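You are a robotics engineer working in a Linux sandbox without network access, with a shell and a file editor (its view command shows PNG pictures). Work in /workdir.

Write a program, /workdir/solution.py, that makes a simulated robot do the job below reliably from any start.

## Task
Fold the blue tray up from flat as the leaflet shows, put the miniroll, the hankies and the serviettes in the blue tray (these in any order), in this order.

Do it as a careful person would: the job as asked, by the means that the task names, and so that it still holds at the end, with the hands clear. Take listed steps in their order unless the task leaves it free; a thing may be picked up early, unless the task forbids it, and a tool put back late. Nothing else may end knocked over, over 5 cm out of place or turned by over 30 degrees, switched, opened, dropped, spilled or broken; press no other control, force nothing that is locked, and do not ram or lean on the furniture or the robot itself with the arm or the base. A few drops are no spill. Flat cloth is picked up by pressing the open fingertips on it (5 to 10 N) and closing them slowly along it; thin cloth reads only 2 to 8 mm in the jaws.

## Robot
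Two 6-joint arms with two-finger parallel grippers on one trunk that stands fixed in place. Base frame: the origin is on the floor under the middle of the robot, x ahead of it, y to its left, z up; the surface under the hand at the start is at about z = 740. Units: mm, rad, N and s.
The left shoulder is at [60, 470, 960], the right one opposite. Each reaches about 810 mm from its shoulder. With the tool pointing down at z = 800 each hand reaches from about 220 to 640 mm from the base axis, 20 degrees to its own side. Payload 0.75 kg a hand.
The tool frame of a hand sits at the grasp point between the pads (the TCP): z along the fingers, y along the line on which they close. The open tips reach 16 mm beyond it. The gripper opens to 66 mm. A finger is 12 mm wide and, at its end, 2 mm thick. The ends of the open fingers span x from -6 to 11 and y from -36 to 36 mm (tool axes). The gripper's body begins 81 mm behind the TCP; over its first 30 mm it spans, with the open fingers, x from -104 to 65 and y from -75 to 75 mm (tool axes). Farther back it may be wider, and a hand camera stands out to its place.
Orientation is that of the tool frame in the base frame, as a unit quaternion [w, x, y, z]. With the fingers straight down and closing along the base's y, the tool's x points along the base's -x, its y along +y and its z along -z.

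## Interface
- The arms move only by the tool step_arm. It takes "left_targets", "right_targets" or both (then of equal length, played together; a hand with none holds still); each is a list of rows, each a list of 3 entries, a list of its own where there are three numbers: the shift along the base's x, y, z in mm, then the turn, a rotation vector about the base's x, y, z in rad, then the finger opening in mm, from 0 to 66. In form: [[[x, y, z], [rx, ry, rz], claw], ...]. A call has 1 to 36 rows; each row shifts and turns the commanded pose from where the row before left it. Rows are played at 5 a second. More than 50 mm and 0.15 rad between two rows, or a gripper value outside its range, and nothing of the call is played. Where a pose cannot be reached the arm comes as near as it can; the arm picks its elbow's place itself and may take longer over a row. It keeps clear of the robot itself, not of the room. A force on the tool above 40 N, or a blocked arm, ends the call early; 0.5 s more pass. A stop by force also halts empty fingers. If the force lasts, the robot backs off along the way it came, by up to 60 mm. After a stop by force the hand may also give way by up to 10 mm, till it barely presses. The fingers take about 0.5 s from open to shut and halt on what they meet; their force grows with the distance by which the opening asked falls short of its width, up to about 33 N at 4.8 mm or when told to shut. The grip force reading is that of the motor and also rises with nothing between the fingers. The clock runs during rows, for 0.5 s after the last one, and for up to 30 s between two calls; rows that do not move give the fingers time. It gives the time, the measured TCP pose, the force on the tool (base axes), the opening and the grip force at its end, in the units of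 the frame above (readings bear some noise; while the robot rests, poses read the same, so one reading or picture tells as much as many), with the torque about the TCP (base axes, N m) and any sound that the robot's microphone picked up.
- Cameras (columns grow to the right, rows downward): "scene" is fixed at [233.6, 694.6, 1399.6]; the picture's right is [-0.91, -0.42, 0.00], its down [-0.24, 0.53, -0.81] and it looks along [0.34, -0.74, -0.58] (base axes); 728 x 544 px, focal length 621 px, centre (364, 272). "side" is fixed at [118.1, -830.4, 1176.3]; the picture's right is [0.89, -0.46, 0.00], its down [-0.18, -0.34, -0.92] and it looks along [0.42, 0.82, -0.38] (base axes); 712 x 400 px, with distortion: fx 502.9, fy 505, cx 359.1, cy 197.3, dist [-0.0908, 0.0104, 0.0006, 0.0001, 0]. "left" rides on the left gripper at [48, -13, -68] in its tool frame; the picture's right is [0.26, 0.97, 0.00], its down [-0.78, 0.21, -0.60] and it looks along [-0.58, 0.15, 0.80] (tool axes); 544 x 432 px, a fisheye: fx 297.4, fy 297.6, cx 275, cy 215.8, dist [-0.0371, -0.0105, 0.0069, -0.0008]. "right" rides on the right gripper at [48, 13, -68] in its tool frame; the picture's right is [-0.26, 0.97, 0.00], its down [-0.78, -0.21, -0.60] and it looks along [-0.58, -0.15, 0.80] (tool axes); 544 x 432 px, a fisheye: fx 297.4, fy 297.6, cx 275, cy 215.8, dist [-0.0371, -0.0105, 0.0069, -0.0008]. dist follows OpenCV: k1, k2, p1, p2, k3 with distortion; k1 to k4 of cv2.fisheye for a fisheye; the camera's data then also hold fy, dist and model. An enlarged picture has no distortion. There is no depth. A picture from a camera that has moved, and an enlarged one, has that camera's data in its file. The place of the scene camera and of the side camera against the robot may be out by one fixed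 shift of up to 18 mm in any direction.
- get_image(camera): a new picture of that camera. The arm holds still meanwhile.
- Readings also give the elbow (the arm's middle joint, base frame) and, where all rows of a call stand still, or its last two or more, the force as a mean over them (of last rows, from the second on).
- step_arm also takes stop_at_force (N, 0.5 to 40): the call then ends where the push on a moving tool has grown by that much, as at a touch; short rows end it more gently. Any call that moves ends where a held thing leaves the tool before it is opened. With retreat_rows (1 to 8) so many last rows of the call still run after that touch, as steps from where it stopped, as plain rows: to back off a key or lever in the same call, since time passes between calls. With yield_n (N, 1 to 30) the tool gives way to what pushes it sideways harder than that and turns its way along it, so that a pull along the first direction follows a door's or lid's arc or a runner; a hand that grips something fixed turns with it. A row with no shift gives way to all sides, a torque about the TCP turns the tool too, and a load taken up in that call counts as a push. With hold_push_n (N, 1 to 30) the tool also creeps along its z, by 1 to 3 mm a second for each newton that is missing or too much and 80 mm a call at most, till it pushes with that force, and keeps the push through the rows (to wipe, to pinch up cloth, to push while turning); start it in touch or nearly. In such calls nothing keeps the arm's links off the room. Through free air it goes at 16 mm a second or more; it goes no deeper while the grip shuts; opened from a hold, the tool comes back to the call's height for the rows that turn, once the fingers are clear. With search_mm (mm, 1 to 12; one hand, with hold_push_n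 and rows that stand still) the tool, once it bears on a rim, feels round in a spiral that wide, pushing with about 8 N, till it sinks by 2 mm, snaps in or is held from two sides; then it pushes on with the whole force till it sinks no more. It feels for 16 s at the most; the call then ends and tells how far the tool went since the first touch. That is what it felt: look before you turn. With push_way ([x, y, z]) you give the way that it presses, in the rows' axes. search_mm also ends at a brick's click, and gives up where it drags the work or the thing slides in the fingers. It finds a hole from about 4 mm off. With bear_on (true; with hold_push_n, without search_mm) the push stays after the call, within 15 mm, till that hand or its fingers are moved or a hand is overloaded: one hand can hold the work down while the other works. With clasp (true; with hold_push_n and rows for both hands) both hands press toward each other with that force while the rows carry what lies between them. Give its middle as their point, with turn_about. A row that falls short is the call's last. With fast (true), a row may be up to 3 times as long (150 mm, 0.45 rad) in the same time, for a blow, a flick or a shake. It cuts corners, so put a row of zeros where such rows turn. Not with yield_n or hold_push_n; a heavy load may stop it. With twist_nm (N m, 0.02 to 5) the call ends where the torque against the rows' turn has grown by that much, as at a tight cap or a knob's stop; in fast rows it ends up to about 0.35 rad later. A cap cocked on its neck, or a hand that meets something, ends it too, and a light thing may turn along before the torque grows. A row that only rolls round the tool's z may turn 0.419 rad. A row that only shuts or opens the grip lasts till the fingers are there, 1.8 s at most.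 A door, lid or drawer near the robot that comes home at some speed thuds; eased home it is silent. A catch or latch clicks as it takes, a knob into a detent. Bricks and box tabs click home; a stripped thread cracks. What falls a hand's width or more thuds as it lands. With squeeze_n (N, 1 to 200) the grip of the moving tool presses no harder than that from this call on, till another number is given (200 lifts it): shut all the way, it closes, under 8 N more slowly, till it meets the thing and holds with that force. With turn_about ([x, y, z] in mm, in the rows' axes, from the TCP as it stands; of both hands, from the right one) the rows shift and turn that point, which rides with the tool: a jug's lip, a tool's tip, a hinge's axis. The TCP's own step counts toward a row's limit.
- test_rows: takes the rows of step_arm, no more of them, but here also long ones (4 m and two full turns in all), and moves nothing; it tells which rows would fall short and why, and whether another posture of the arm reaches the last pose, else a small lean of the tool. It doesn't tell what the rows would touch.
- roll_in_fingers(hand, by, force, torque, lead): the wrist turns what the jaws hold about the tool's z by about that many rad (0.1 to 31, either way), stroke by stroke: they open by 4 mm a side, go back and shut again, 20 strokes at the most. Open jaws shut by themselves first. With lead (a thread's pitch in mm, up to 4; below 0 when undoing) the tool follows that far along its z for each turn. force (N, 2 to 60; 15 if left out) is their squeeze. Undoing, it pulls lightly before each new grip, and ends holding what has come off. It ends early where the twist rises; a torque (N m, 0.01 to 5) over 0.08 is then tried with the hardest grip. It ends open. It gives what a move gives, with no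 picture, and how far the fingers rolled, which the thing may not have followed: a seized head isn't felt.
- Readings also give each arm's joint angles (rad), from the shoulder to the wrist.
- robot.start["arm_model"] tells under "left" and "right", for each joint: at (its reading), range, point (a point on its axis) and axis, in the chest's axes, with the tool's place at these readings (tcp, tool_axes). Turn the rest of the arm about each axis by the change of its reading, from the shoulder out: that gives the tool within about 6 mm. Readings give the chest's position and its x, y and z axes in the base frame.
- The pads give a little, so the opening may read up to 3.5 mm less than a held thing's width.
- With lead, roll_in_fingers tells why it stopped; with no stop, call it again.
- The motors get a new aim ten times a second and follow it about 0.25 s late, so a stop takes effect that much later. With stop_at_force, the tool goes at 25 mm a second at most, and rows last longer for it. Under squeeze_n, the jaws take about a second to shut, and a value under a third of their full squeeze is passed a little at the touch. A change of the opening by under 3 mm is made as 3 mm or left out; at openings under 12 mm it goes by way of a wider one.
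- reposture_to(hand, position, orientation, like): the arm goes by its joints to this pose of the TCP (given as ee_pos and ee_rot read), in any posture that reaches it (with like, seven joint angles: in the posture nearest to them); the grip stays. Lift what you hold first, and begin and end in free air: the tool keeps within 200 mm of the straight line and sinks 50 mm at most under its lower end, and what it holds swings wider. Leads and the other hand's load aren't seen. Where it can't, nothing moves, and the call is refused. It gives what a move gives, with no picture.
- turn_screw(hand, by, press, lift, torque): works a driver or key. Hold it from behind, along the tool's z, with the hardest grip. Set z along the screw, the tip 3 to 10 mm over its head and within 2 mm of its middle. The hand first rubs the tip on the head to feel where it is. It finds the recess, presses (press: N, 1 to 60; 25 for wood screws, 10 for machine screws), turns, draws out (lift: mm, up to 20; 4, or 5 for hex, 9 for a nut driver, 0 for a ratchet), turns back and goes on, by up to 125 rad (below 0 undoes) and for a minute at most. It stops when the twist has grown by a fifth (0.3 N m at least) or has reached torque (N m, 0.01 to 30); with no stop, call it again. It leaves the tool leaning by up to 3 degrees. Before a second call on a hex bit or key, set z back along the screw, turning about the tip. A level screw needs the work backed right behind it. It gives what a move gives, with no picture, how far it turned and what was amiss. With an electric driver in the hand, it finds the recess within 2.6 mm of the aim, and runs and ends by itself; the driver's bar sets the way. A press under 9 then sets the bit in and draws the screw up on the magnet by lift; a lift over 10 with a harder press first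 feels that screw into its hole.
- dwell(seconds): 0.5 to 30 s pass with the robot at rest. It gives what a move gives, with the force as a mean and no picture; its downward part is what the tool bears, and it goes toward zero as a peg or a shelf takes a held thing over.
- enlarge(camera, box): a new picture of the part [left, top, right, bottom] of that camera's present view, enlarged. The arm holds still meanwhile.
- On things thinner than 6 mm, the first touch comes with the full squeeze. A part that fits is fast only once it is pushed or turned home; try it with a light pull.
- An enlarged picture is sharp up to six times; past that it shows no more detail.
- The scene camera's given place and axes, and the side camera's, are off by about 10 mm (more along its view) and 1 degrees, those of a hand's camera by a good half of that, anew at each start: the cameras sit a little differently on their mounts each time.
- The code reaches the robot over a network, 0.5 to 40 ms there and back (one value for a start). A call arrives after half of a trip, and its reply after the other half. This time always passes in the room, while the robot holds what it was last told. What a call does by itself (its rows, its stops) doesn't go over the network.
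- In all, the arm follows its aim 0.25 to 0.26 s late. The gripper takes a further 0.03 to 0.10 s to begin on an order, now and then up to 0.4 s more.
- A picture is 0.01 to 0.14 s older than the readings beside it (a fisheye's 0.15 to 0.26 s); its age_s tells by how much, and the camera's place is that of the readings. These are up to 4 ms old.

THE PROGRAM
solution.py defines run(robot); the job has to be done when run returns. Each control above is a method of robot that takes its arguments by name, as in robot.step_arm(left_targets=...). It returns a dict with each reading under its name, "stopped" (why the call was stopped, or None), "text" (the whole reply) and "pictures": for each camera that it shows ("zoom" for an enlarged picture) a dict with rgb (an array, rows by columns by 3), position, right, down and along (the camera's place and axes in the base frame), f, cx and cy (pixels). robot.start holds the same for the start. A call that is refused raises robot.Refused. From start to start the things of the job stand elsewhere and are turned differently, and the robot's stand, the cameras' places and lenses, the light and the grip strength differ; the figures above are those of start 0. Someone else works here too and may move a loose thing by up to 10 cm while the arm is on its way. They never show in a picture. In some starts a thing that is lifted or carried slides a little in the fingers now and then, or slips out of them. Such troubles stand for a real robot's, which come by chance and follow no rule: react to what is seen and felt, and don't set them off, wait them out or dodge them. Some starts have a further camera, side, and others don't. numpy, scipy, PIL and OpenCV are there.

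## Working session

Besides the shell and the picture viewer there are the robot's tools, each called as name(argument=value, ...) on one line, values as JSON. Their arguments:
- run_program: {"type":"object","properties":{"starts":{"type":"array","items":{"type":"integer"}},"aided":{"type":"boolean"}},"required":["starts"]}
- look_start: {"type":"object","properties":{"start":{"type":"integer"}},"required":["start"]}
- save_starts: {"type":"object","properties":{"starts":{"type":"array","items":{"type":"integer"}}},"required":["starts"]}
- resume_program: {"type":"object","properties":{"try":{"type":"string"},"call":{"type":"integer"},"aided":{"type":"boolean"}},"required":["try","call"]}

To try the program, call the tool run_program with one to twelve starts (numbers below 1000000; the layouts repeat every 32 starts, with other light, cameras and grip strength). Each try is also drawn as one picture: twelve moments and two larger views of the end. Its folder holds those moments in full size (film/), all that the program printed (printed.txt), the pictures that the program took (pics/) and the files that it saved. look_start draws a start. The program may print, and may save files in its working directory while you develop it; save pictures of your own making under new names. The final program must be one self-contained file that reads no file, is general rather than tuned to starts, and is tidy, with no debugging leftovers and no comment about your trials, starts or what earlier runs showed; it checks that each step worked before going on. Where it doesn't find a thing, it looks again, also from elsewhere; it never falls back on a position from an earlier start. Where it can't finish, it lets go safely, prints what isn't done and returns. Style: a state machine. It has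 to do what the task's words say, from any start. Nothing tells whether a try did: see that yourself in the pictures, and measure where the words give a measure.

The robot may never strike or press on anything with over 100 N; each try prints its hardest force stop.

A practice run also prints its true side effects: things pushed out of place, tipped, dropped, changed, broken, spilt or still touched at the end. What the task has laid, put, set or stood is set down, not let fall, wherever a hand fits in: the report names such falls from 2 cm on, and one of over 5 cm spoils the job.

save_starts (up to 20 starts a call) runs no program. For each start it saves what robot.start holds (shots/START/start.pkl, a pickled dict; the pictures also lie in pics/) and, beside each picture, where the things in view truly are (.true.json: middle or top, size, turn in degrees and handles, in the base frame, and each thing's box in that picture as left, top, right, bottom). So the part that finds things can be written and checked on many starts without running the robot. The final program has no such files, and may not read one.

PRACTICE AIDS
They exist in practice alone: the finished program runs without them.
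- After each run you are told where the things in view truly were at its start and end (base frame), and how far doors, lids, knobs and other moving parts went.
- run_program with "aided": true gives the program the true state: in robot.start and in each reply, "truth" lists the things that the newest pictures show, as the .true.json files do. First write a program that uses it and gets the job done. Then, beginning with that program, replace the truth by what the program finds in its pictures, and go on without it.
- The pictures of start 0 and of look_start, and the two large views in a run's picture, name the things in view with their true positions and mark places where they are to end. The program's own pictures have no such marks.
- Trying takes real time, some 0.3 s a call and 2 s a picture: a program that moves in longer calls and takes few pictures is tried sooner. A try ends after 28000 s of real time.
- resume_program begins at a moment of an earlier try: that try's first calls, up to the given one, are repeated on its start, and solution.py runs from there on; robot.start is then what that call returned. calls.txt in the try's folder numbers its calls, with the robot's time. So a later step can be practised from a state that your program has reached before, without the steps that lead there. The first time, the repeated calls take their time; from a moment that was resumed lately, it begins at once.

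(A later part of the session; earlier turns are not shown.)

run_program(starts=[66,51], aided=true)

```text
start 66: the program ran to its end; ended at 444 s after 290 calls; force stops 0; side effects: none; picture: runs/055_start66/film.png
truly, at the start (base frame, mm): blue tray middle [342.0, -108.0, 741.0], turned 66.0 degrees; miniroll middle [553.0, 250.0, 789.0], turned 90.0 degrees; blue tray inside top [338.0, -106.0, 743.0], turned 66.0 degrees; hankies middle [501.0, -447.0, 753.0], turned -148.0 degrees; serviettes middle [542.0, -313.0, 758.0], turned -8.0 degrees; blue tray left front ear middle [375.0, -271.0, 741.0], turned to 0.0 degrees (shut 90.0, open 0.0); blue tray right back ear middle [309.0, 55.0, 741.0], turned to 0.0 degrees (shut 90.0, open 0.0); blue tray right outer wall middle [400.0, 20.0, 741.0], turned to 0.0 degrees (shut 90.0, open 0.0); blue tray right wall top middle [414.0, 51.0, 741.0], turned to 0.0 degrees (shut 90.0, open 0.0); blue tray right inner wall middle [428.0, 83.0, 741.0], turned to 0.0 degrees (shut 90.0, open 0.0); blue tray left wall top middle [270.0, -267.0, 741.0], turned to 0.0 degrees (shut 90.0, open 0.0); blue tray left outer wall middle [284.0, -236.0, 741.0], turned to 0.0 degrees (shut 90.0, open 0.0); blue tray left inner wall middle [256.0, -299.0, 741.0], turned to 0.0 degrees (shut 90.0, open 0.0); blue tray back wall middle [252.0, -68.0, 741.0], turned to 0.0 degrees (shut 90.0, open 0.0); blue tray right front ear middle [486.0, -25.0, 741.0], turned to 0.0 degrees (shut 90.0, open 0.0); blue tray front wall middle [431.0, -148.0, 741.0], turned to 0.0 degrees (shut 90.0, open 0.0)
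truly, at the end (base frame, mm): blue tray middle [393.0, -23.0, 741.0], turned 87.0 degrees; miniroll middle [553.0, 250.0, 789.0], turned 90.0 degrees; blue tray inside top [389.0, -23.0, 743.0], turned 87.0 degrees; hankies middle [501.0, -447.0, 753.0], turned -148.0 degrees; serviettes middle [542.0, -313.0, 758.0], turned -8.0 degrees; blue tray right back ear middle [355.0, 83.0, 778.0], turned to 93.2 degrees (shut 90.0, open 0.0); blue tray left back ear middle [342.0, -125.0, 778.0], turned to 89.9 degrees (shut 90.0, open 0.0); blue tray left front ear middle [424.0, -129.0, 773.0], turned to 91.9 degrees (shut 90.0, open 0.0); blue tray right front ear middle [437.0, 78.0, 773.0], turned to 92.6 degrees (shut 90.0, open 0.0); blue tray front wall middle [460.0, -27.0, 773.0], turned to 88.5 degrees (shut 90.0, open 0.0); blue tray back wall middle [319.0, -18.0, 772.0], turned to 76.0 degrees (shut 90.0, open 0.0); blue tray right outer wall middle [401.0, 117.0, 742.0], turned to 0.0 degrees (shut 90.0, open 0.0); blue tray right wall top middle [403.0, 152.0, 742.0], turned to 0.3 degrees (shut 90.0, open 0.0); blue tray left outer wall middle [385.0, -163.0, 742.0], turned to 0.1 degrees (shut 90.0, open 0.0); blue tray right inner wall middle [405.0, 185.0, 750.0], turned to 14.7 degrees (shut 90.0, open 0.0); blue tray left wall top middle [383.0, -197.0, 742.0], turned to 0.2 degrees (shut 90.0, open 0.0)
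truly, parts that move: blue tray left front ear turns from 90 (shut) to 0 (open) degrees: 0 at the start, -71.4 to 159.1 on the way, 91.9 at the end; blue tray right back ear turns from 90 (shut) to 0 (open) degrees: 0 at the start, -34.5 to 157.6 on the way, 93.2 at the end; blue tray right outer wall turns from 90 (shut) to 0 (open) degrees: 0 at the start, -0.2 to 0.1 on the way, 0 at the end; blue tray right wall top turns from 90 (shut) to 0 (open) degrees: 0 at the start, -0.5 to 2.8 on the way, 0.3 at the end; blue tray right inner wall turns from 90 (shut) to 0 (open) degrees: 0 at the start, 0 to 39.3 on the way, 14.7 at the end; blue tray left wall top turns from 90 (shut) to 0 (open) degrees: 0 at the start, -0.7 to 2 on the way, 0.2 at the end; blue tray left outer wall turns from 90 (shut) to 0 (open) degrees: 0 at the start, -0.1 to 0.3 on the way, 0.1 at the end; blue tray left inner wall turns from 90 (shut) to 0 (open) degrees: 0 at the start, -0.4 to 38.9 on the way, 13.6 at the end
Stopped: development stop. Not done: folding the tray, packing the hankies, packing the serviettes, packing the miniroll.
t 444.2 calls 290 pics 92 {'sliding the tray': 2, "raising ('wall', 1)": 2, "folding ('ear', -1, 1)": 4}

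start 51: the program ran to its end; ended at 91 s after 101 calls; force stops 0; side effects: none; picture: runs/055_start51/film.png
truly, at the start (base frame, mm): blue tray middle [412.0, 28.0, 741.0], turned -45.0 degrees; miniroll middle [384.0, 271.0, 789.0], turned 129.0 degrees; blue tray inside top [415.0, 30.0, 743.0], turned -45.0 degrees; hankies middle [470.0, -383.0, 753.0], turned -94.0 degrees; serviettes middle [377.0, -310.0, 758.0], turned -103.0 degrees; blue tray left outer wall middle [312.0, 126.0, 741.0], turned to 0.0 degrees (shut 90.0, open 0.0); blue tray left wall top middle [287.0, 150.0, 741.0], turned to 0.0 degrees (shut 90.0, open 0.0); blue tray left front ear middle [248.0, 53.0, 741.0], turned to 0.0 degrees (shut 90.0, open 0.0); blue tray left inner wall middle [263.0, 174.0, 741.0], turned to 0.0 degrees (shut 90.0, open 0.0); blue tray left back ear middle [384.0, 191.0, 741.0], turned to 0.0 degrees (shut 90.0, open 0.0); blue tray front wall middle [343.0, -42.0, 741.0], turned to 0.0 degrees (shut 90.0, open 0.0); blue tray back wall middle [481.0, 98.0, 741.0], turned to 0.0 degrees (shut 90.0, open 0.0); blue tray right front ear middle [440.0, -136.0, 741.0], turned to 0.0 degrees (shut 90.0, open 0.0); blue tray right outer wall middle [511.0, -71.0, 741.0], turned to 0.0 degrees (shut 90.0, open 0.0); blue tray right wall top middle [536.0, -95.0, 741.0], turned to 0.0 degrees (shut 90.0, open 0.0); blue tray right back ear middle [576.0, 2.0, 741.0], turned to 0.0 degrees (shut 90.0, open 0.0)
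truly, at the end (base frame, mm): blue tray middle [412.0, 28.0, 741.0], turned -45.0 degrees; miniroll middle [384.0, 271.0, 789.0], turned 129.0 degrees; blue tray inside top [415.0, 30.0, 743.0], turned -45.0 degrees; hankies middle [470.0, -383.0, 753.0], turned -94.0 degrees; serviettes middle [377.0, -310.0, 758.0], turned -103.0 degrees; blue tray left back ear middle [384.0, 191.0, 741.0], turned to 0.0 degrees (shut 90.0, open 0.0); blue tray right front ear middle [440.0, -136.0, 741.0], turned to 0.0 degrees (shut 90.0, open 0.0); blue tray left outer wall middle [312.0, 126.0, 741.0], turned to 0.0 degrees (shut 90.0, open 0.0); blue tray back wall middle [481.0, 98.0, 741.0], turned to 0.0 degrees (shut 90.0, open 0.0); blue tray left wall top middle [287.0, 150.0, 741.0], turned to 0.0 degrees (shut 90.0, open 0.0); blue tray front wall middle [343.0, -42.0, 741.0], turned to 0.0 degrees (shut 90.0, open 0.0); blue tray left inner wall middle [263.0, 174.0, 741.0], turned to 0.0 degrees (shut 90.0, open 0.0); blue tray right outer wall middle [511.0, -71.0, 741.0], turned to 0.0 degrees (shut 90.0, open 0.0); blue tray right wall top middle [536.0, -95.0, 741.0], turned to 0.0 degrees (shut 90.0, open 0.0); blue tray right inner wall middle [561.0, -119.0, 741.0], turned to 0.0 degrees (shut 90.0, open 0.0); blue tray left front ear middle [248.0, 53.0, 741.0], turned to 0.0 degrees (shut 90.0, open 0.0)
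truly, parts that move: blue tray left outer wall turns from 90 (shut) to 0 (open) degrees: 0 at the start, 0 to 0 on the way, 0 at the end; blue tray left wall top turns from 90 (shut) to 0 (open) degrees: 0 at the start, 0 to 0 on the way, 0 at the end; blue tray left front ear turns from 90 (shut) to 0 (open) degrees: 0 at the start, 0 to 0 on the way, 0 at the end; blue tray left inner wall turns from 90 (shut) to 0 (open) degrees: 0 at the start, 0 to 0 on the way, 0 at the end; blue tray left back ear turns from 90 (shut) to 0 (open) degrees: 0 at the start, 0 to 0 on the way, 0 at the end; blue tray front wall turns from 90 (shut) to 0 (open) degrees: 0 at the start, 0 to 0 on the way, 0 at the end; blue tray back wall turns from 90 (shut) to 0 (open) degrees: 0 at the start, 0 to 0 on the way, 0 at the end; blue tray right front ear turns from 90 (shut) to 0 (open) degrees: 0 at the start, 0 to 0 on the way, 0 at the end
Stopped: too many attempts at finding the blank. Not done: folding the tray, packing the hankies, packing the serviettes, packing the miniroll.
t 91.2 calls 101 pics 68 {'finding the blank': 5}
```

```bash
cd /workdir; ls runs | tail -8; wc -l src/*
```

```text
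050_start128
051_start128
052_start128
053_start128
054_start34
054_start38
055_start51
055_start66
  265 src/a_arm.py
  373 src/b_see.py
  152 src/c_things.py
  291 src/d_steps.py
  190 src/e_hands.py
  498 src/f_job.py
 1769 total
```

```bash
cd /workdir; cat src/a_arm.py src/b_see.py
```

```text
"""Folds a card tray up from its flat blank and packs a roll and two packs into it.

Lengths are in mm and forces in N; angles are in degrees where poses of the job are
named and in radians inside the kinematics. The tray's own axes are X across it (away
from the robot) and Y along it (to the left).
"""
import collections
import itertools

import cv2
import numpy as np
from scipy import ndimage
from scipy.spatial.transform import Rotation

rad, deg = np.radians, np.degrees
X, Y, Z = np.eye(3)
NO_PUSH = np.zeros(3)
TABLE = 740.0
SIDE = {"left": 1, "right": -1}
OTHER = {"left": "right", "right": "left"}
HAND_AT = {1: "left", -1: "right"}


# ---------------------------------------------------------------- geometry

def norm(v):
    return float(np.linalg.norm(v))


def unit(v):
    return np.asarray(v, float) / max(norm(v), 1e-9)


def turn(v):
    """Rotation matrix of a rotation vector."""
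    return cv2.Rodrigues(np.asarray(v, float))[0]


def turn_of(R):
    return Rotation.from_matrix(R).as_rotvec()


def level(angle):
    """Level unit vector at an angle from the x axis."""
    return np.array([np.cos(angle), np.sin(angle), 0.0])


def wrapped(angle, period):
    return (angle + period / 2) % period - period / 2


def posture(back, lean=0.0, tilt=0.0):
    """Hand pointing down with its x axis along the level direction `back`; the fingers
    swing by `lean` degrees toward that axis and by `tilt` degrees along the jaws' line."""
    return np.c_[back, np.cross(-Z, back), -Z] @ turn(-X * rad(tilt)) @ turn(Y * rad(lean))


# ---------------------------------------------------------------- arms

JOINTS = [0, 1, 3, 4, 5, 6]
UPPER_ARM, FOREARM, WRIST_TO_TCP, CRANK = 305.9, 300.0, 199.8, 0.1974
TOOL_AXES = np.array([[0, 0, 1], [0, 1, 0], [-1, 0, 0.0]])
STIFFNESS = np.array([60, 140, 170, 15, 30, 10.0])
FINGERTIP = np.array([0, 0, 16.0])
WRIST_TO_TIP = WRIST_TO_TCP + FINGERTIP[2]
REACH, WRIST_ROLL = 583.0, 2.92
SHOULDER = {name: np.array([60, 470 * side, 960.0]) for name, side in SIDE.items()}


class Arm:
    """One arm: its kinematics, its errors as far as known, and the plan it follows.

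    Plans are made for the true hand. `offset` (true minus read joint angles) and a model
    of how the soft joints come to rest off their aim turn them into commands.
    """

    def __init__(self, name, reading):
        self.name = name
        self.mirror = -SIDE[name]
        self.shoulder = SHOULDER[name]
        self.offset = np.zeros(6)
        self.point = FINGERTIP
        self.jaws = min(reading[name + "_grip_width"], 66)
        self.read(reading)
        self.restart()

    def chain(self, q):
        """TCP, tool axes, joint axes and a point on each joint's axis."""
        m = self.mirror
        A = turn(Z * m * q[0])
        elbow = self.shoulder + A @ turn(Y * (q[1] + CRANK)) @ Z * UPPER_ARM
        B = A @ turn(Y * (q[1] + q[2] - np.pi / 2))
        wrist = elbow + B[:, 0] * FOREARM
        C = B @ turn(X * m * q[3])
        D = C @ turn(Y * q[4])
        R = D @ turn(X * m * q[5]) @ TOOL_AXES
        axes = np.array([m * Z, A[:, 1], A[:, 1], m * B[:, 0], C[:, 1], m * D[:, 0]])
        points = np.array([self.shoulder, self.shoulder, elbow, wrist, wrist, wrist])
        return wrist + R[:, 2] * WRIST_TO_TCP, R, axes, points

    def solve(self, tcp, R, near=None):
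        """Joint angles for a pose of the TCP, the wrist's nearest to `near`."""
        w = tcp - R[:, 2] * WRIST_TO_TCP - self.shoulder
        d = min(norm(w), UPPER_ARM + FOREARM - 0.01)
        pan = np.arctan2(w[1], w[0])
        lift = np.arctan2(np.hypot(w[0], w[1]), w[2]) - np.arccos(
            (UPPER_ARM ** 2 + d * d - FOREARM ** 2) / (2 * UPPER_ARM * d))
        bend = np.arccos((d * d - UPPER_ARM ** 2 - FOREARM ** 2) / (2 * UPPER_ARM * FOREARM))
        M = (turn(Z * pan) @ turn(Y * (lift + bend - np.pi / 2))).T @ R @ TOOL_AXES.T
        m = self.mirror
        q = np.array([m * pan, lift - CRANK, bend + CRANK, m * np.arctan2(M[1, 0], -M[2, 0]),
                      np.arccos(np.clip(M[0, 0], -1, 1)), m * np.arctan2(M[0, 1], M[0, 2])])
        if near is None:
            return q
        options = [q, q * [1, 1, 1, 1, -1, 1] + [0, 0, 0, np.pi, 0, np.pi]]
        for option in options:
            option[3:] = near[3:] + wrapped(option[3:] - near[3:], 2 * np.pi)
        return min(options, key=lambda option: abs(option - near).sum())

    def reachable(self, tip, R, reach=REACH):
        """The place nearest to `tip`, at its height, that the fingertips reach with ease."""
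        w = tip - R[:, 2] * WRIST_TO_TIP - self.shoulder
        excess = np.hypot(w[0], w[1]) - np.sqrt(reach ** 2 - w[2] ** 2)
        return tip - unit(w * [1, 1, 0]) * max(excess, 0)

    def read(self, reading):
        w, x, y, z = reading[self.name + "_ee_rot"]
        self.read_pose = (np.array(reading[self.name + "_ee_pos"]),
                          Rotation.from_quat([x, y, z, w]).as_matrix())
        self.read_q = self.solve(*self.read_pose, np.array(reading[self.name + "_joint angles"])[JOINTS])
        self.force = np.array(reading[self.name + "_contact_force"])
        self.torque = np.array(reading[self.name + "_ft_torque"])
        self.width = reading[self.name + "_grip_width"]
        self.grip_force = reading[self.name + "_finger_force"]

    def where(self, point=None):
        """Where a point of the hand (the working point, if none is given) truly is."""
        tcp, R = self.chain(self.read_q + self.offset)[:2]
        return tcp + R @ (self.point if point is None else point)

    def axes(self):
        return self.chain(self.read_q + self.offset)[1]

    def lag(self):
        return self.where() - self.tip

    def stretch(self, tip, R):
        """Distance from the shoulder to the wrist at a pose of the fingertips."""
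        return norm(tip - R[:, 2] * WRIST_TO_TIP - self.shoulder)

    def restart(self, push=NO_PUSH):
        """Plans on from the measured pose, in which the robot holds the arm after a stop."""
        self.q = self.read_q + self.offset
        self.tip, self.R = self.where(), self.axes()
        self.push = push
        self.heading = np.zeros(6)
        self.sent = self.chain(self.read_q - self.give())[:2]

    def work_with(self, point):
        """Makes another point of the hand the one that waypoints place."""
        self.tip = self.tip + self.R @ (point - self.point)
        self.point = np.array(point, float)

    def give(self):
        """How far the joints rest from their aim: by weight, friction and the planned push."""
        tcp, R, axes, points = self.chain(self.q)
        torque = lambda at, force: np.cross(axes, at - points) @ force / 1000
        weight = (torque(points[2], -2.8 * Z) * [1, 1, 0, 0, 0, 0] + torque(points[3], -2.5 * Z)
                  + torque(tcp + R @ [-15, 0, -115], -2.1 * Z))
        play = np.array([1.7, 5.2 * abs(weight[1]), 6.8, 2, 4, 2]) * 1e-3
        return (weight - torque(self.tip, self.push)) / STIFFNESS - play * self.heading

    def plan(self, waypoints, speed, rate):
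        """Cuts waypoints (tip, axes, jaws, push; None keeps a value) into rows."""
        now, steps = [self.tip, self.R, self.jaws, self.push], []
        for waypoint in waypoints:
            goal = [old if new is None else new
                    for old, new in itertools.zip_longest(now, waypoint)]
            shift, swing, gain = goal[0] - now[0], turn_of(goal[1] @ now[1].T), goal[3] - now[3]
            count = max(1, norm(shift) / speed, norm(swing) / rate, norm(gain) / 3)
            by_joints = norm(swing) > 0.6
            if by_joints:
                begin = self.solve(now[0] - now[1] @ self.point, now[1], None if steps else self.q)
                change = self.solve(goal[0] - goal[1] @ self.point, goal[1]) - begin
                count = max(count, norm(change[3:]) / rate)
            count = int(np.ceil(count))
            for part in np.arange(1, count + 1) / count:
                R = self.chain(begin + change * part)[1] if by_joints else turn(swing * part) @ now[1]
                jaws = goal[2] if min(now[2], goal[2]) < 12 else round(now[2] + (goal[2] - now[2]) * part)
                steps.append((now[0] + shift * part, R, jaws, now[3] + gain * part))
            now = goal
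        return steps

    def row(self, step):
        self.tip, self.R, self.jaws, self.push = step
        q = self.solve(self.tip - self.R @ self.point, self.R, self.q)
        self.heading = np.clip(self.heading + (q - self.q) / 0.002, -1, 1)
        self.q = q
        tcp, R = self.chain(q - self.offset - self.give())[:2]
        shift, swing = tcp - self.sent[0], turn_of(R @ self.sent[1].T)
        shift = unit(shift) * min(norm(shift), 49.5)
        swing = unit(swing) * min(norm(swing), 0.149)
        self.sent = self.sent[0] + shift, turn(swing) @ self.sent[1]
        return [shift.tolist(), swing.tolist(), float(self.jaws)]

    def learn(self):
        """At rest in free air: takes most of the miss into the next commands."""
        tcp, R = self.chain(self.q - self.offset)[:2]
        self.sent = (self.sent[0] + 0.6 * (self.read_pose[0] - tcp),
                     turn(0.6 * turn_of(self.read_pose[1] @ R.T)) @ self.sent[1])


class Jolt(Exception):
    """A move was cut short, by the force limit or by a carried thing slipping out."""


class Body:
    """Both arms, moved together along waypoints."""

    def __init__(self, robot):
        self.robot = robot
        self.arms = {name: Arm(name, robot.start) for name in SIDE}
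        self.clicks = 0
        self.carrying = False

    def take(self, reply):
        for arm in self.arms.values():
            arm.read(reply)
        self.clicks += sum(line.count("click") for line in reply["text"].split("\n") if "heard" in line)

    def go(self, paths, speed=35, rate=0.14, rest=0, free=False, **options):
        """Follows the waypoints of each hand in `paths`, `speed` mm and `rate` rad a row."""
        plans = {name: self.arms[name].plan(path, speed, rate) for name, path in paths.items()}
        length = max(map(len, plans.values())) + rest
        for plan in plans.values():
            plan += plan[-1:] * (length - len(plan))
        done = 0
        while done < length:
            rows = {name + "_targets": [self.arms[name].row(step) for step in plan[done:done + 36]]
                    for name, plan in plans.items()}
            reply = self.robot.step_arm(**rows, **options)
            self.take(reply)
            slipped = "left the tool" in reply["text"]
            if reply["stopped"] and not slipped:
                for arm in self.arms.values():
                    arm.restart()
                raise Jolt(reply["stopped"])
            reached = done + 36
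            for name, plan in plans.items():
                arm = self.arms[name]
                if reply["stopped"] or name + " hand out of reach" in reply["text"]:
                    arm.restart(NO_PUSH if reply["stopped"] else arm.push)
                    free = False
                if reply["stopped"]:
                    gaps = [norm(tip - arm.tip) + 100 * norm(R - arm.R) for tip, R, *_ in plan[done:done + 36]]
                    reached = min(reached, done + 1 + int(np.argmin(gaps)))
            if slipped and self.carrying:
                raise Jolt(reply["stopped"])
            done = reached
        if free:
            for name in plans:
                self.arms[name].learn()

    def dwell(self, seconds):
        self.take(self.robot.dwell(seconds=seconds))


# ---------------------------------------------------------------- pictures

CELL = 8.0
MAP = np.stack(np.meshgrid(np.arange(80, 900, CELL), np.arange(-680, 681, CELL), TABLE, indexing="ij"), -1)[:, :, 0]


def climb(state, spread, score, rounds, loyalty=0):
    """Tries each number of `state` within its spread, ever finer, and keeps the best score."""
    home = state.copy()
    for width in 0.55 ** np.arange(rounds):
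        for index in np.flatnonzero(spread):
            values = state[index] + spread[index] * width * np.linspace(-1, 1, 13)
            away = abs(values - home[index]) / spread[index]
            values, scores = values[away <= 1.001], []
            for state[index] in values:
                scores.append(score())
            state[index] = values[np.argmax(scores - loyalty * away[away <= 1.001])]


class Camera:
    """A camera and how far it truly sits from its given place (shift, turn)."""

    def __init__(self, arm=None):
        self.arm = arm
        self.error = np.zeros(6)
        self.doubt = np.repeat([6, rad(0.5)] if arm else [15, rad(1.2)], 3)


class Picture:
    """A picture sorted into colours, with the geometry to project into it."""

    def __init__(self, data, camera):
        self.data, self.camera, self.arm = data, camera, camera.arm
        u, _, v = np.linalg.svd(np.c_[data["right"], data["down"], data["along"]])
        self.given = np.array(data["position"], float), u @ v
        self.q = self.arm.read_q if self.arm else None
        self.slack = np.zeros(6)
        rgb = cv2.GaussianBlur(data["rgb"].astype(np.float32), (0, 0), 0.7)
        red, green, blue = np.moveaxis(np.log(rgb + 8), -1, 0)
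        self.shape = red.shape
        self.bright = rgb.max(-1)
        self.cool, self.green = blue - red, green - (red + blue) / 2
        self.blueness = (rgb[..., 2] - rgb[..., 0]) / (rgb[..., 2] + rgb[..., 0] + 20)
        self.blue = (self.cool > 0.26) & (self.green > -0.08) & (self.green < 0.12 + 0.12 * self.cool)
        self.warm = (self.cool < -0.14) & (self.bright > 25)
        self.vote = cv2.resize(self.blue.astype(np.float32) - self.warm, None, fx=0.25, fy=0.25,
                               interpolation=cv2.INTER_AREA)
        self.place()
        self.sort_against_table(rgb[..., 1])

    def sort_against_table(self, light):
        """Masks for wood, wrappers and labels, judged against the table's own colour."""
        pixels = self.project(MAP[20:70, 20:150])
        on_table = self.at(self.warm, pixels, False)
        tint, cast, shade, peak = (
            np.median(self.at(layer, pixels)[on_table]) if on_table.sum() > 30 else usual
            for layer, usual in ((self.cool, -0.6), (self.green, 0.04), (light, 130), (self.bright, 170)))
        cool, green, lit = self.cool - tint, self.green - cast, self.bright > 25
        self.glaring = peak > 230
        self.paint = {
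            "orange": (self.bright > 60) & ((cool < -0.9) | (cool < 0.1) & (green + 0.13 * cool < -0.075)),
            "green": lit & (cool > 0.2) & (green > 0.13 + 0.12 * cool),
            "purple": lit & (self.cool > 0.1) & (green < -0.13)}
        self.wood = (lit & (self.cool < 0.6 * tint) & (abs(green + 0.13 * cool) < 0.055)
                     & ~self.paint["orange"])
        self.label = (self.cool > 0.55 * tint) & (self.cool < 0.26) & (light > shade)

    def place(self):
        """Works out where the camera truly was, from the errors as now known."""
        position, axes = self.given
        self.mount = np.eye(3)
        if self.arm:
            read_tcp, read_R = self.arm.chain(self.q)[:2]
            tcp, self.mount, *self.joints = self.arm.chain(self.q + self.arm.offset + self.slack)
            swing = self.mount @ read_R.T
            position, axes = tcp + swing @ (position - read_tcp), swing @ axes
        self.position = position + self.mount @ self.camera.error[:3]
        self.axes = turn(self.mount @ self.camera.error[3:]) @ axes

    def project(self, points):
        data = self.data
        x, y, z = np.moveaxis((points - self.position) @ self.axes, -1, 0)
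        if data.get("model") == "fisheye":
            r = np.maximum(np.hypot(x, y), 1e-9)
            angle = np.minimum(np.arctan2(r, z), 1.5)
            scale = angle * np.polyval([*data["dist"][::-1], 1], angle ** 2) / r
        else:
            scale = 1 / np.maximum(z, 1)
        return np.stack([data["cx"] + data["f"] * x * scale,
                         data["cy"] + data.get("fy", data["f"]) * y * scale], -1)

    def mm_per_pixel(self, point):
        return norm(point - self.position) / self.data["f"]

    def at(self, layer, pixels, outside=0):
        """A layer's nearest values at some pixels."""
        u, v = np.moveaxis(np.rint(pixels).astype(int), -1, 0)
        inside = (u >= 0) & (v >= 0) & (u < self.shape[1]) & (v < self.shape[0])
        return np.where(inside, layer[v * inside, u * inside], outside)

    def cover(self, polygons, scale=1.0):
        """Mask of what the polygons (in pixels) cover."""
        mask = np.zeros(self.shape if scale == 1 else self.vote.shape, np.uint8)
        for polygon in polygons:
            corners = np.clip((polygon + 0.5) * scale - 0.5, -9000, 9000) * 16
            cv2.fillPoly(mask, [corners.astype(np.int32)], 1, shift=4)
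        return mask

    def blue_edges(self, pixels, normals, reach):
        """Along each normal: how far off blue ends on something warm, and whether it does."""
        steps = np.arange(-reach - 3, reach + 3.1, 0.5)
        u, v = np.moveaxis(pixels[:, None] + normals[:, None] * steps[:, None], -1, 0)
        line = ndimage.map_coordinates(self.blueness, [v, u], order=1, cval=0)
        blue = self.at(self.blue, np.stack([u, v], -1), False)
        steps, fall = steps[6:-6], np.maximum(line[:, 4:-8] - line[:, 8:-4], 0)
        score = fall * (blue[:, :-12] & (line[:, 12:] < -0.06)) * (1 - 0.4 * abs(steps) / reach)
        weight = (fall * (abs(steps - steps[score.argmax(1), None]) <= 1.5)) ** 2
        return weight @ steps / np.maximum(weight.sum(1), 1e-9), score.max(1) > 0.05


# ---------------------------------------------------------------- the tray

CARD = 2.8
WALL_HINGE, WALL_EDGE, EAR_HINGE = 66.5, 130.5, 105.0
END_HINGE, TOP_HINGE, INNER_HINGE, INNER_EDGE = 108.4, 171.4, 178.1, 240.6


def blank_panels():
    """name: (parent, a point on the hinge, the way away from it, corners), parents first."""
    strip = lambda a, y0, b, y1: np.array([(-a, y0), (a, y0), (b, y1), (-b, y1)])
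    panels = {"base": (None, None, None, strip(WALL_HINGE, -END_HINGE, WALL_HINGE, END_HINGE))}
    for sx in (-1, 1):
        corners = strip(104.5, sx * WALL_HINGE, 104.5, sx * WALL_EDGE)[:, ::-1]
        panels["wall", sx] = "base", sx * WALL_HINGE * X, sx * X, corners
        for sy in (-1, 1):
            corners = np.array([(68.5, 104.5), (128.3, 104.5), (126.4, 143), (112.7, 167.8), (71, 167.8)])
            panels["ear", sx, sy] = ("wall", sx), sy * EAR_HINGE * Y, sy * Y, corners * (sx, sy)
    for sy in (-1, 1):
        parent = "base"
        for name, a, y0, b, y1 in (("outer", 67, END_HINGE, 67, TOP_HINGE),
                                   ("top", 66, TOP_HINGE, 65, INNER_HINGE),
                                   ("inner", 63.7, INNER_HINGE, 62.2, INNER_EDGE)):
            panels[name, sy] = parent, sy * y0 * Y, sy * Y, strip(a, sy * y0, b, sy * y1)
            parent = name, sy
    return panels


def panel_rims(spacing=11):
    """Points round all panels: place, way along the rim, panel number, whether at a corner."""
    rows = []
    for number, (*_, corners) in enumerate(PANELS.values()):
        for a, b in zip(corners, np.roll(corners, -1, 0)):
            count = int(np.ceil(norm(b - a) / spacing))
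            rows += [(np.r_[a + (b - a) * i / count, 0], np.r_[unit(b - a), 0], number, i == 0)
                     for i in range(count)]
    return [np.array(column) for column in zip(*rows)]


PANELS = blank_panels()
HINGES = list(PANELS)[1:]
RIM, RIM_WAY, RIM_PANEL, RIM_CORNER = panel_rims()
PANEL_STARTS = np.flatnonzero(np.diff(RIM_PANEL)) + 1


def hangs_on(panel, hinge):
    return panel is not None and (panel == hinge or hangs_on(PANELS[panel][0], hinge))


CARRIED = np.array([[hangs_on(panel, hinge) for hinge in HINGES] for panel in PANELS])


class Tray:
    """The tray as x, y, yaw and the angles of its twelve creases."""

    def __init__(self, x=0.0, y=0.0, yaw=0.0):
        self.state = np.r_[x, y, yaw, np.zeros(len(HINGES))]

    def __getitem__(self, hinge):
        return float(deg(self.state[3 + HINGES.index(hinge)]))

    def __setitem__(self, hinge, degrees):
        self.state[3 + HINGES.index(hinge)] = rad(degrees)

    def moved(self, pose):
        other = Tray()
        other.state = np.r_[pose, self.state[3:]]
        return other

    @property
    def axes(self):
        return turn(Z * self.state[2])

    def at(self, x, y, z):
        """A place in the tray's axes, z above the table, in the base frame."""
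        return np.r_[self.state[:2], TABLE] + self.axes @ [x, y, z]

    def local(self, point):
        return (point - self.at(0, 0, 0)) @ self.axes

    def frames(self):
        """Turn and shift of each panel, and an axis and a point for each crease."""
        frames, creases = {"base": (self.axes, self.at(0, 0, CARD / 2))}, []
        for hinge, angle in zip(HINGES, self.state[3:]):
            parent, point, away, _ = PANELS[hinge]
            R, t = frames[parent]
            axis = np.array([away[1], -away[0], 0])
            folded = R @ turn(axis * angle)
            frames[hinge] = folded, t + (R - folded) @ point
            creases.append((R @ axis, t + R @ point))
        return [np.array(column) for column in (*zip(*frames.values()), *zip(*creases))]

    def rim(self, eye):
        """The rim points on the faces that look toward `eye`, and the rim's ways."""
        R, t = self.frames()[:2]
        facing = np.sign(np.sum((eye - t) * R[:, :, 2], 1))[:, None]
        t = t + facing * R[:, :, 2] * CARD / 2
        R = R[RIM_PANEL]
        return np.einsum("nij,nj->ni", R, RIM) + t[RIM_PANEL], np.einsum("nij,nj->ni", R, RIM_WAY)

    def overlap(self, pictures):
        """Blue less table-coloured area (mm2) that the tray would cover in the pictures."""
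        total = 0.0
        for picture in pictures:
            pixels = picture.project(self.rim(picture.position)[0])
            mask = picture.cover(np.split(pixels, PANEL_STARTS), 0.25)
            total += cv2.sumElems(mask * picture.vote)[0] * (4 * picture.mm_per_pixel(self.at(0, 0, 0))) ** 2
        return total

    def silhouette(self, picture):
        """Rim points on the outline in a picture: numbers, pixels and outward normals.

        Panels seen edge-on show their brown rim instead of a blue face, and are left out.
        """
        points, ways = self.rim(picture.position)
        pixels = picture.project(points)
        polygons = np.split(pixels, PANEL_STARTS)
        mask = picture.cover(polygons)
        edge_on = [abs(unit(rim.mean(0) - picture.position) @ R[:, 2]) < 0.14
                   for rim, R in zip(np.split(points, PANEL_STARTS), self.frames()[0])]
        normals = (picture.project(points + ways) - pixels)[:, ::-1] * [1, -1]
        normals /= np.maximum(np.linalg.norm(normals, axis=1), 1e-9)[:, None]
        covered = lambda away: picture.at(mask, pixels + normals * away, 2)
        normals *= np.where(covered(2.5) == 1, -1, 1)[:, None]
        gap = 6 / picture.mm_per_pixel(self.at(0, 0, 0)) + 3
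        unclear = cv2.dilate(picture.cover(itertools.compress(polygons, edge_on)), np.ones((2 * int(gap),) * 2))
        chosen = np.flatnonzero((covered(-2.5) == 1) & (covered(2.5) == 0) & (covered(gap) == 0)
                                & (picture.at(unclear, pixels) == 0) & ~RIM_CORNER)
        return chosen, pixels[chosen], normals[chosen]

    def match(self, picture, reach):
        """Outline points paired with the edges seen within `reach` mm of them."""
        chosen, pixels, normals = self.silhouette(picture)
        if len(chosen) == 0:
            return chosen, pixels, normals
        reach = np.clip(np.round(reach / picture.mm_per_pixel(self.at(0, 0, 0))), 3, 45)
        off, found = picture.blue_edges(pixels, normals, reach)
        return chosen[found], (pixels + normals * off[:, None])[found], normals[found]

    def agreement(self, pictures):
        """How many outline points the pictures bear out, and how many they speak against."""
        good = bad = 0
        for picture in pictures:
            _, pixels, normals = self.silhouette(picture)
            margin = normals * (4 / picture.mm_per_pixel(self.at(0, 0, 0)) + 1)
            look = lambda layer, side: picture.at(layer, pixels + side * margin, False)
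            good += np.sum(look(picture.blue, -1) & look(picture.warm, 1))
            bad += np.sum(look(picture.warm, -1) | look(picture.blue, 1))
        return good, bad


# ---------------------------------------------------------------- fitting

JOINT_DOUBT = rad([2, 1, 1, 5, 1.5, 5])
JOINT_SLACK = rad([0.3, 0.15, 0.15, 0.5, 0.4, 0.5])


def levers(points, pulls, axes, pivots):
    """Effect of small turns about some axes on residuals that grow along `pulls`."""
    return np.einsum("nkj,kj->nk", np.cross(points[:, None] - pivots, pulls[:, None]), axes)


class Fit:
    """Least squares on the tray's outline in some pictures.

    The tray's state and a little slack in the joints of each picture are always free;
    with `calibrating`, so are the errors of the arms and cameras.
    """

    def __init__(self, tray, expected, doubt, pictures, calibrating=False):
        self.tray, self.pictures = tray, pictures
        self.blocks = [(tray.state, expected, doubt)]
        self.blocks += [(picture.slack, 0, JOINT_SLACK) for picture in pictures if picture.arm]
        self.arms = []
        if calibrating:
            cameras = list(dict.fromkeys(picture.camera for picture in pictures))
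            self.arms = [camera.arm for camera in cameras if camera.arm]
            self.blocks += [(camera.error, 0, camera.doubt) for camera in cameras]
            self.blocks += [(arm.offset, 0, JOINT_DOUBT) for arm in self.arms]
        self.doubt = np.concatenate([doubt for _, _, doubt in self.blocks])

    def rows(self, *parts):
        """Jacobian rows from (block, columns) pairs; blocks that are not free drop out."""
        given = {id(block): columns for block, columns in parts}
        count = len(parts[0][1])
        return np.hstack([given.get(id(block), np.zeros((count, len(block)))) for block, _, _ in self.blocks])

    def edge_terms(self, picture, chosen, edges, normals, tolerance):
        tray, scale = self.tray, picture.mm_per_pixel(self.tray.at(0, 0, 0))
        points = tray.rim(picture.position)[0][chosen]
        miss = lambda shift: np.sum((picture.project(points + shift) - edges) * normals, 1)
        error = miss(0)
        pulls = np.stack([miss(axis) - error for axis in np.eye(3)], 1)
        creases = levers(points, pulls, *tray.frames()[2:]) * CARRIED[RIM_PANEL[chosen]]
        parts = [(tray.state, np.c_[pulls[:, :2], levers(points, pulls, Z[None], tray.at(0, 0, 0)), creases]),
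                 (picture.camera.error,
                  -np.c_[pulls @ picture.mount, levers(points, pulls, picture.mount.T, picture.position)])]
        if picture.arm:
            joints = -levers(points, pulls, *picture.joints)
            parts += [(picture.slack, joints), (picture.arm.offset, joints)]
        weight = 1 / np.hypot(0.6, 0.6 / scale) / np.hypot(1, error * scale / tolerance)
        return self.rows(*parts) * weight[:, None], error * weight

    def arm_terms(self):
        """The fingertips are never far from where they are read."""
        doubt = np.array([5, 5, 3.0])
        for arm in self.arms:
            read = np.array([400, SIDE[arm.name] * 120, TABLE])
            tcp, R, axes, pivots = arm.chain(arm.solve(read + FINGERTIP, posture(-X)) + arm.offset)
            tip = tcp + R @ FINGERTIP
            yield self.rows((arm.offset, np.cross(axes, tip - pivots).T)) / doubt[:, None], (tip - read) / doubt

    def run(self, reaches):
        """Pairs the outline with edges within ever shorter reaches (mm) and solves."""
        for reach in reaches:
            matches = [self.tray.match(picture, reach) for picture in self.pictures]
            for tolerance in (reach / 2, reach / 4):
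                terms = [self.edge_terms(picture, *match, max(tolerance, 1))
                         for picture, match in zip(self.pictures, matches)]
                J, error = map(np.concatenate, zip(*terms, *self.arm_terms()))
                J = J * self.doubt
                prior = np.concatenate([(block - mean) / doubt for block, mean, doubt in self.blocks])
                step = -np.linalg.solve(J.T @ J + np.eye(len(prior)), J.T @ error + prior) * self.doubt
                for block, _, _ in self.blocks:
                    block += step[:len(block)]
                    step = step[len(block):]
                for picture in self.pictures:
                    picture.place()


def footprint(polygons, half):
    """Raster of polygons seen from above, `half` cells to each side of the origin."""
    mask = np.zeros(2 * np.broadcast_to(half, 2) + 1, np.uint8)
    for polygon in polygons:
        corners = (polygon[:, :2] / CELL + half)[:, ::-1]
        cv2.fillPoly(mask, [np.rint(corners * 16).astype(np.int32)], 1, shift=4)
    return mask


def find_tray(tray, pictures):
    """Puts the tray where its plan view best covers blue and is ringed by the table."""
    votes = np.zeros(MAP.shape[:2], np.float32)
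    for picture in pictures:
        votes += picture.at(picture.blue * 1.0 - picture.warm, picture.project(MAP))
    best = -np.inf
    for yaw in rad(np.arange(-90, 90, 5)):
        inside = footprint(np.split(tray.moved([0, 0, yaw]).rim(Z * 1e4)[0], PANEL_STARTS), 38)
        template = 2.0 * inside - cv2.dilate(inside, np.ones((9, 9), np.uint8))
        score = cv2.filter2D(votes, -1, template, borderType=cv2.BORDER_CONSTANT)
        if score.max() > best:
            best, pose = score.max(), [*MAP.reshape(-1, 3)[score.argmax(), :2], yaw]
    tray.state[:3] = pose
```

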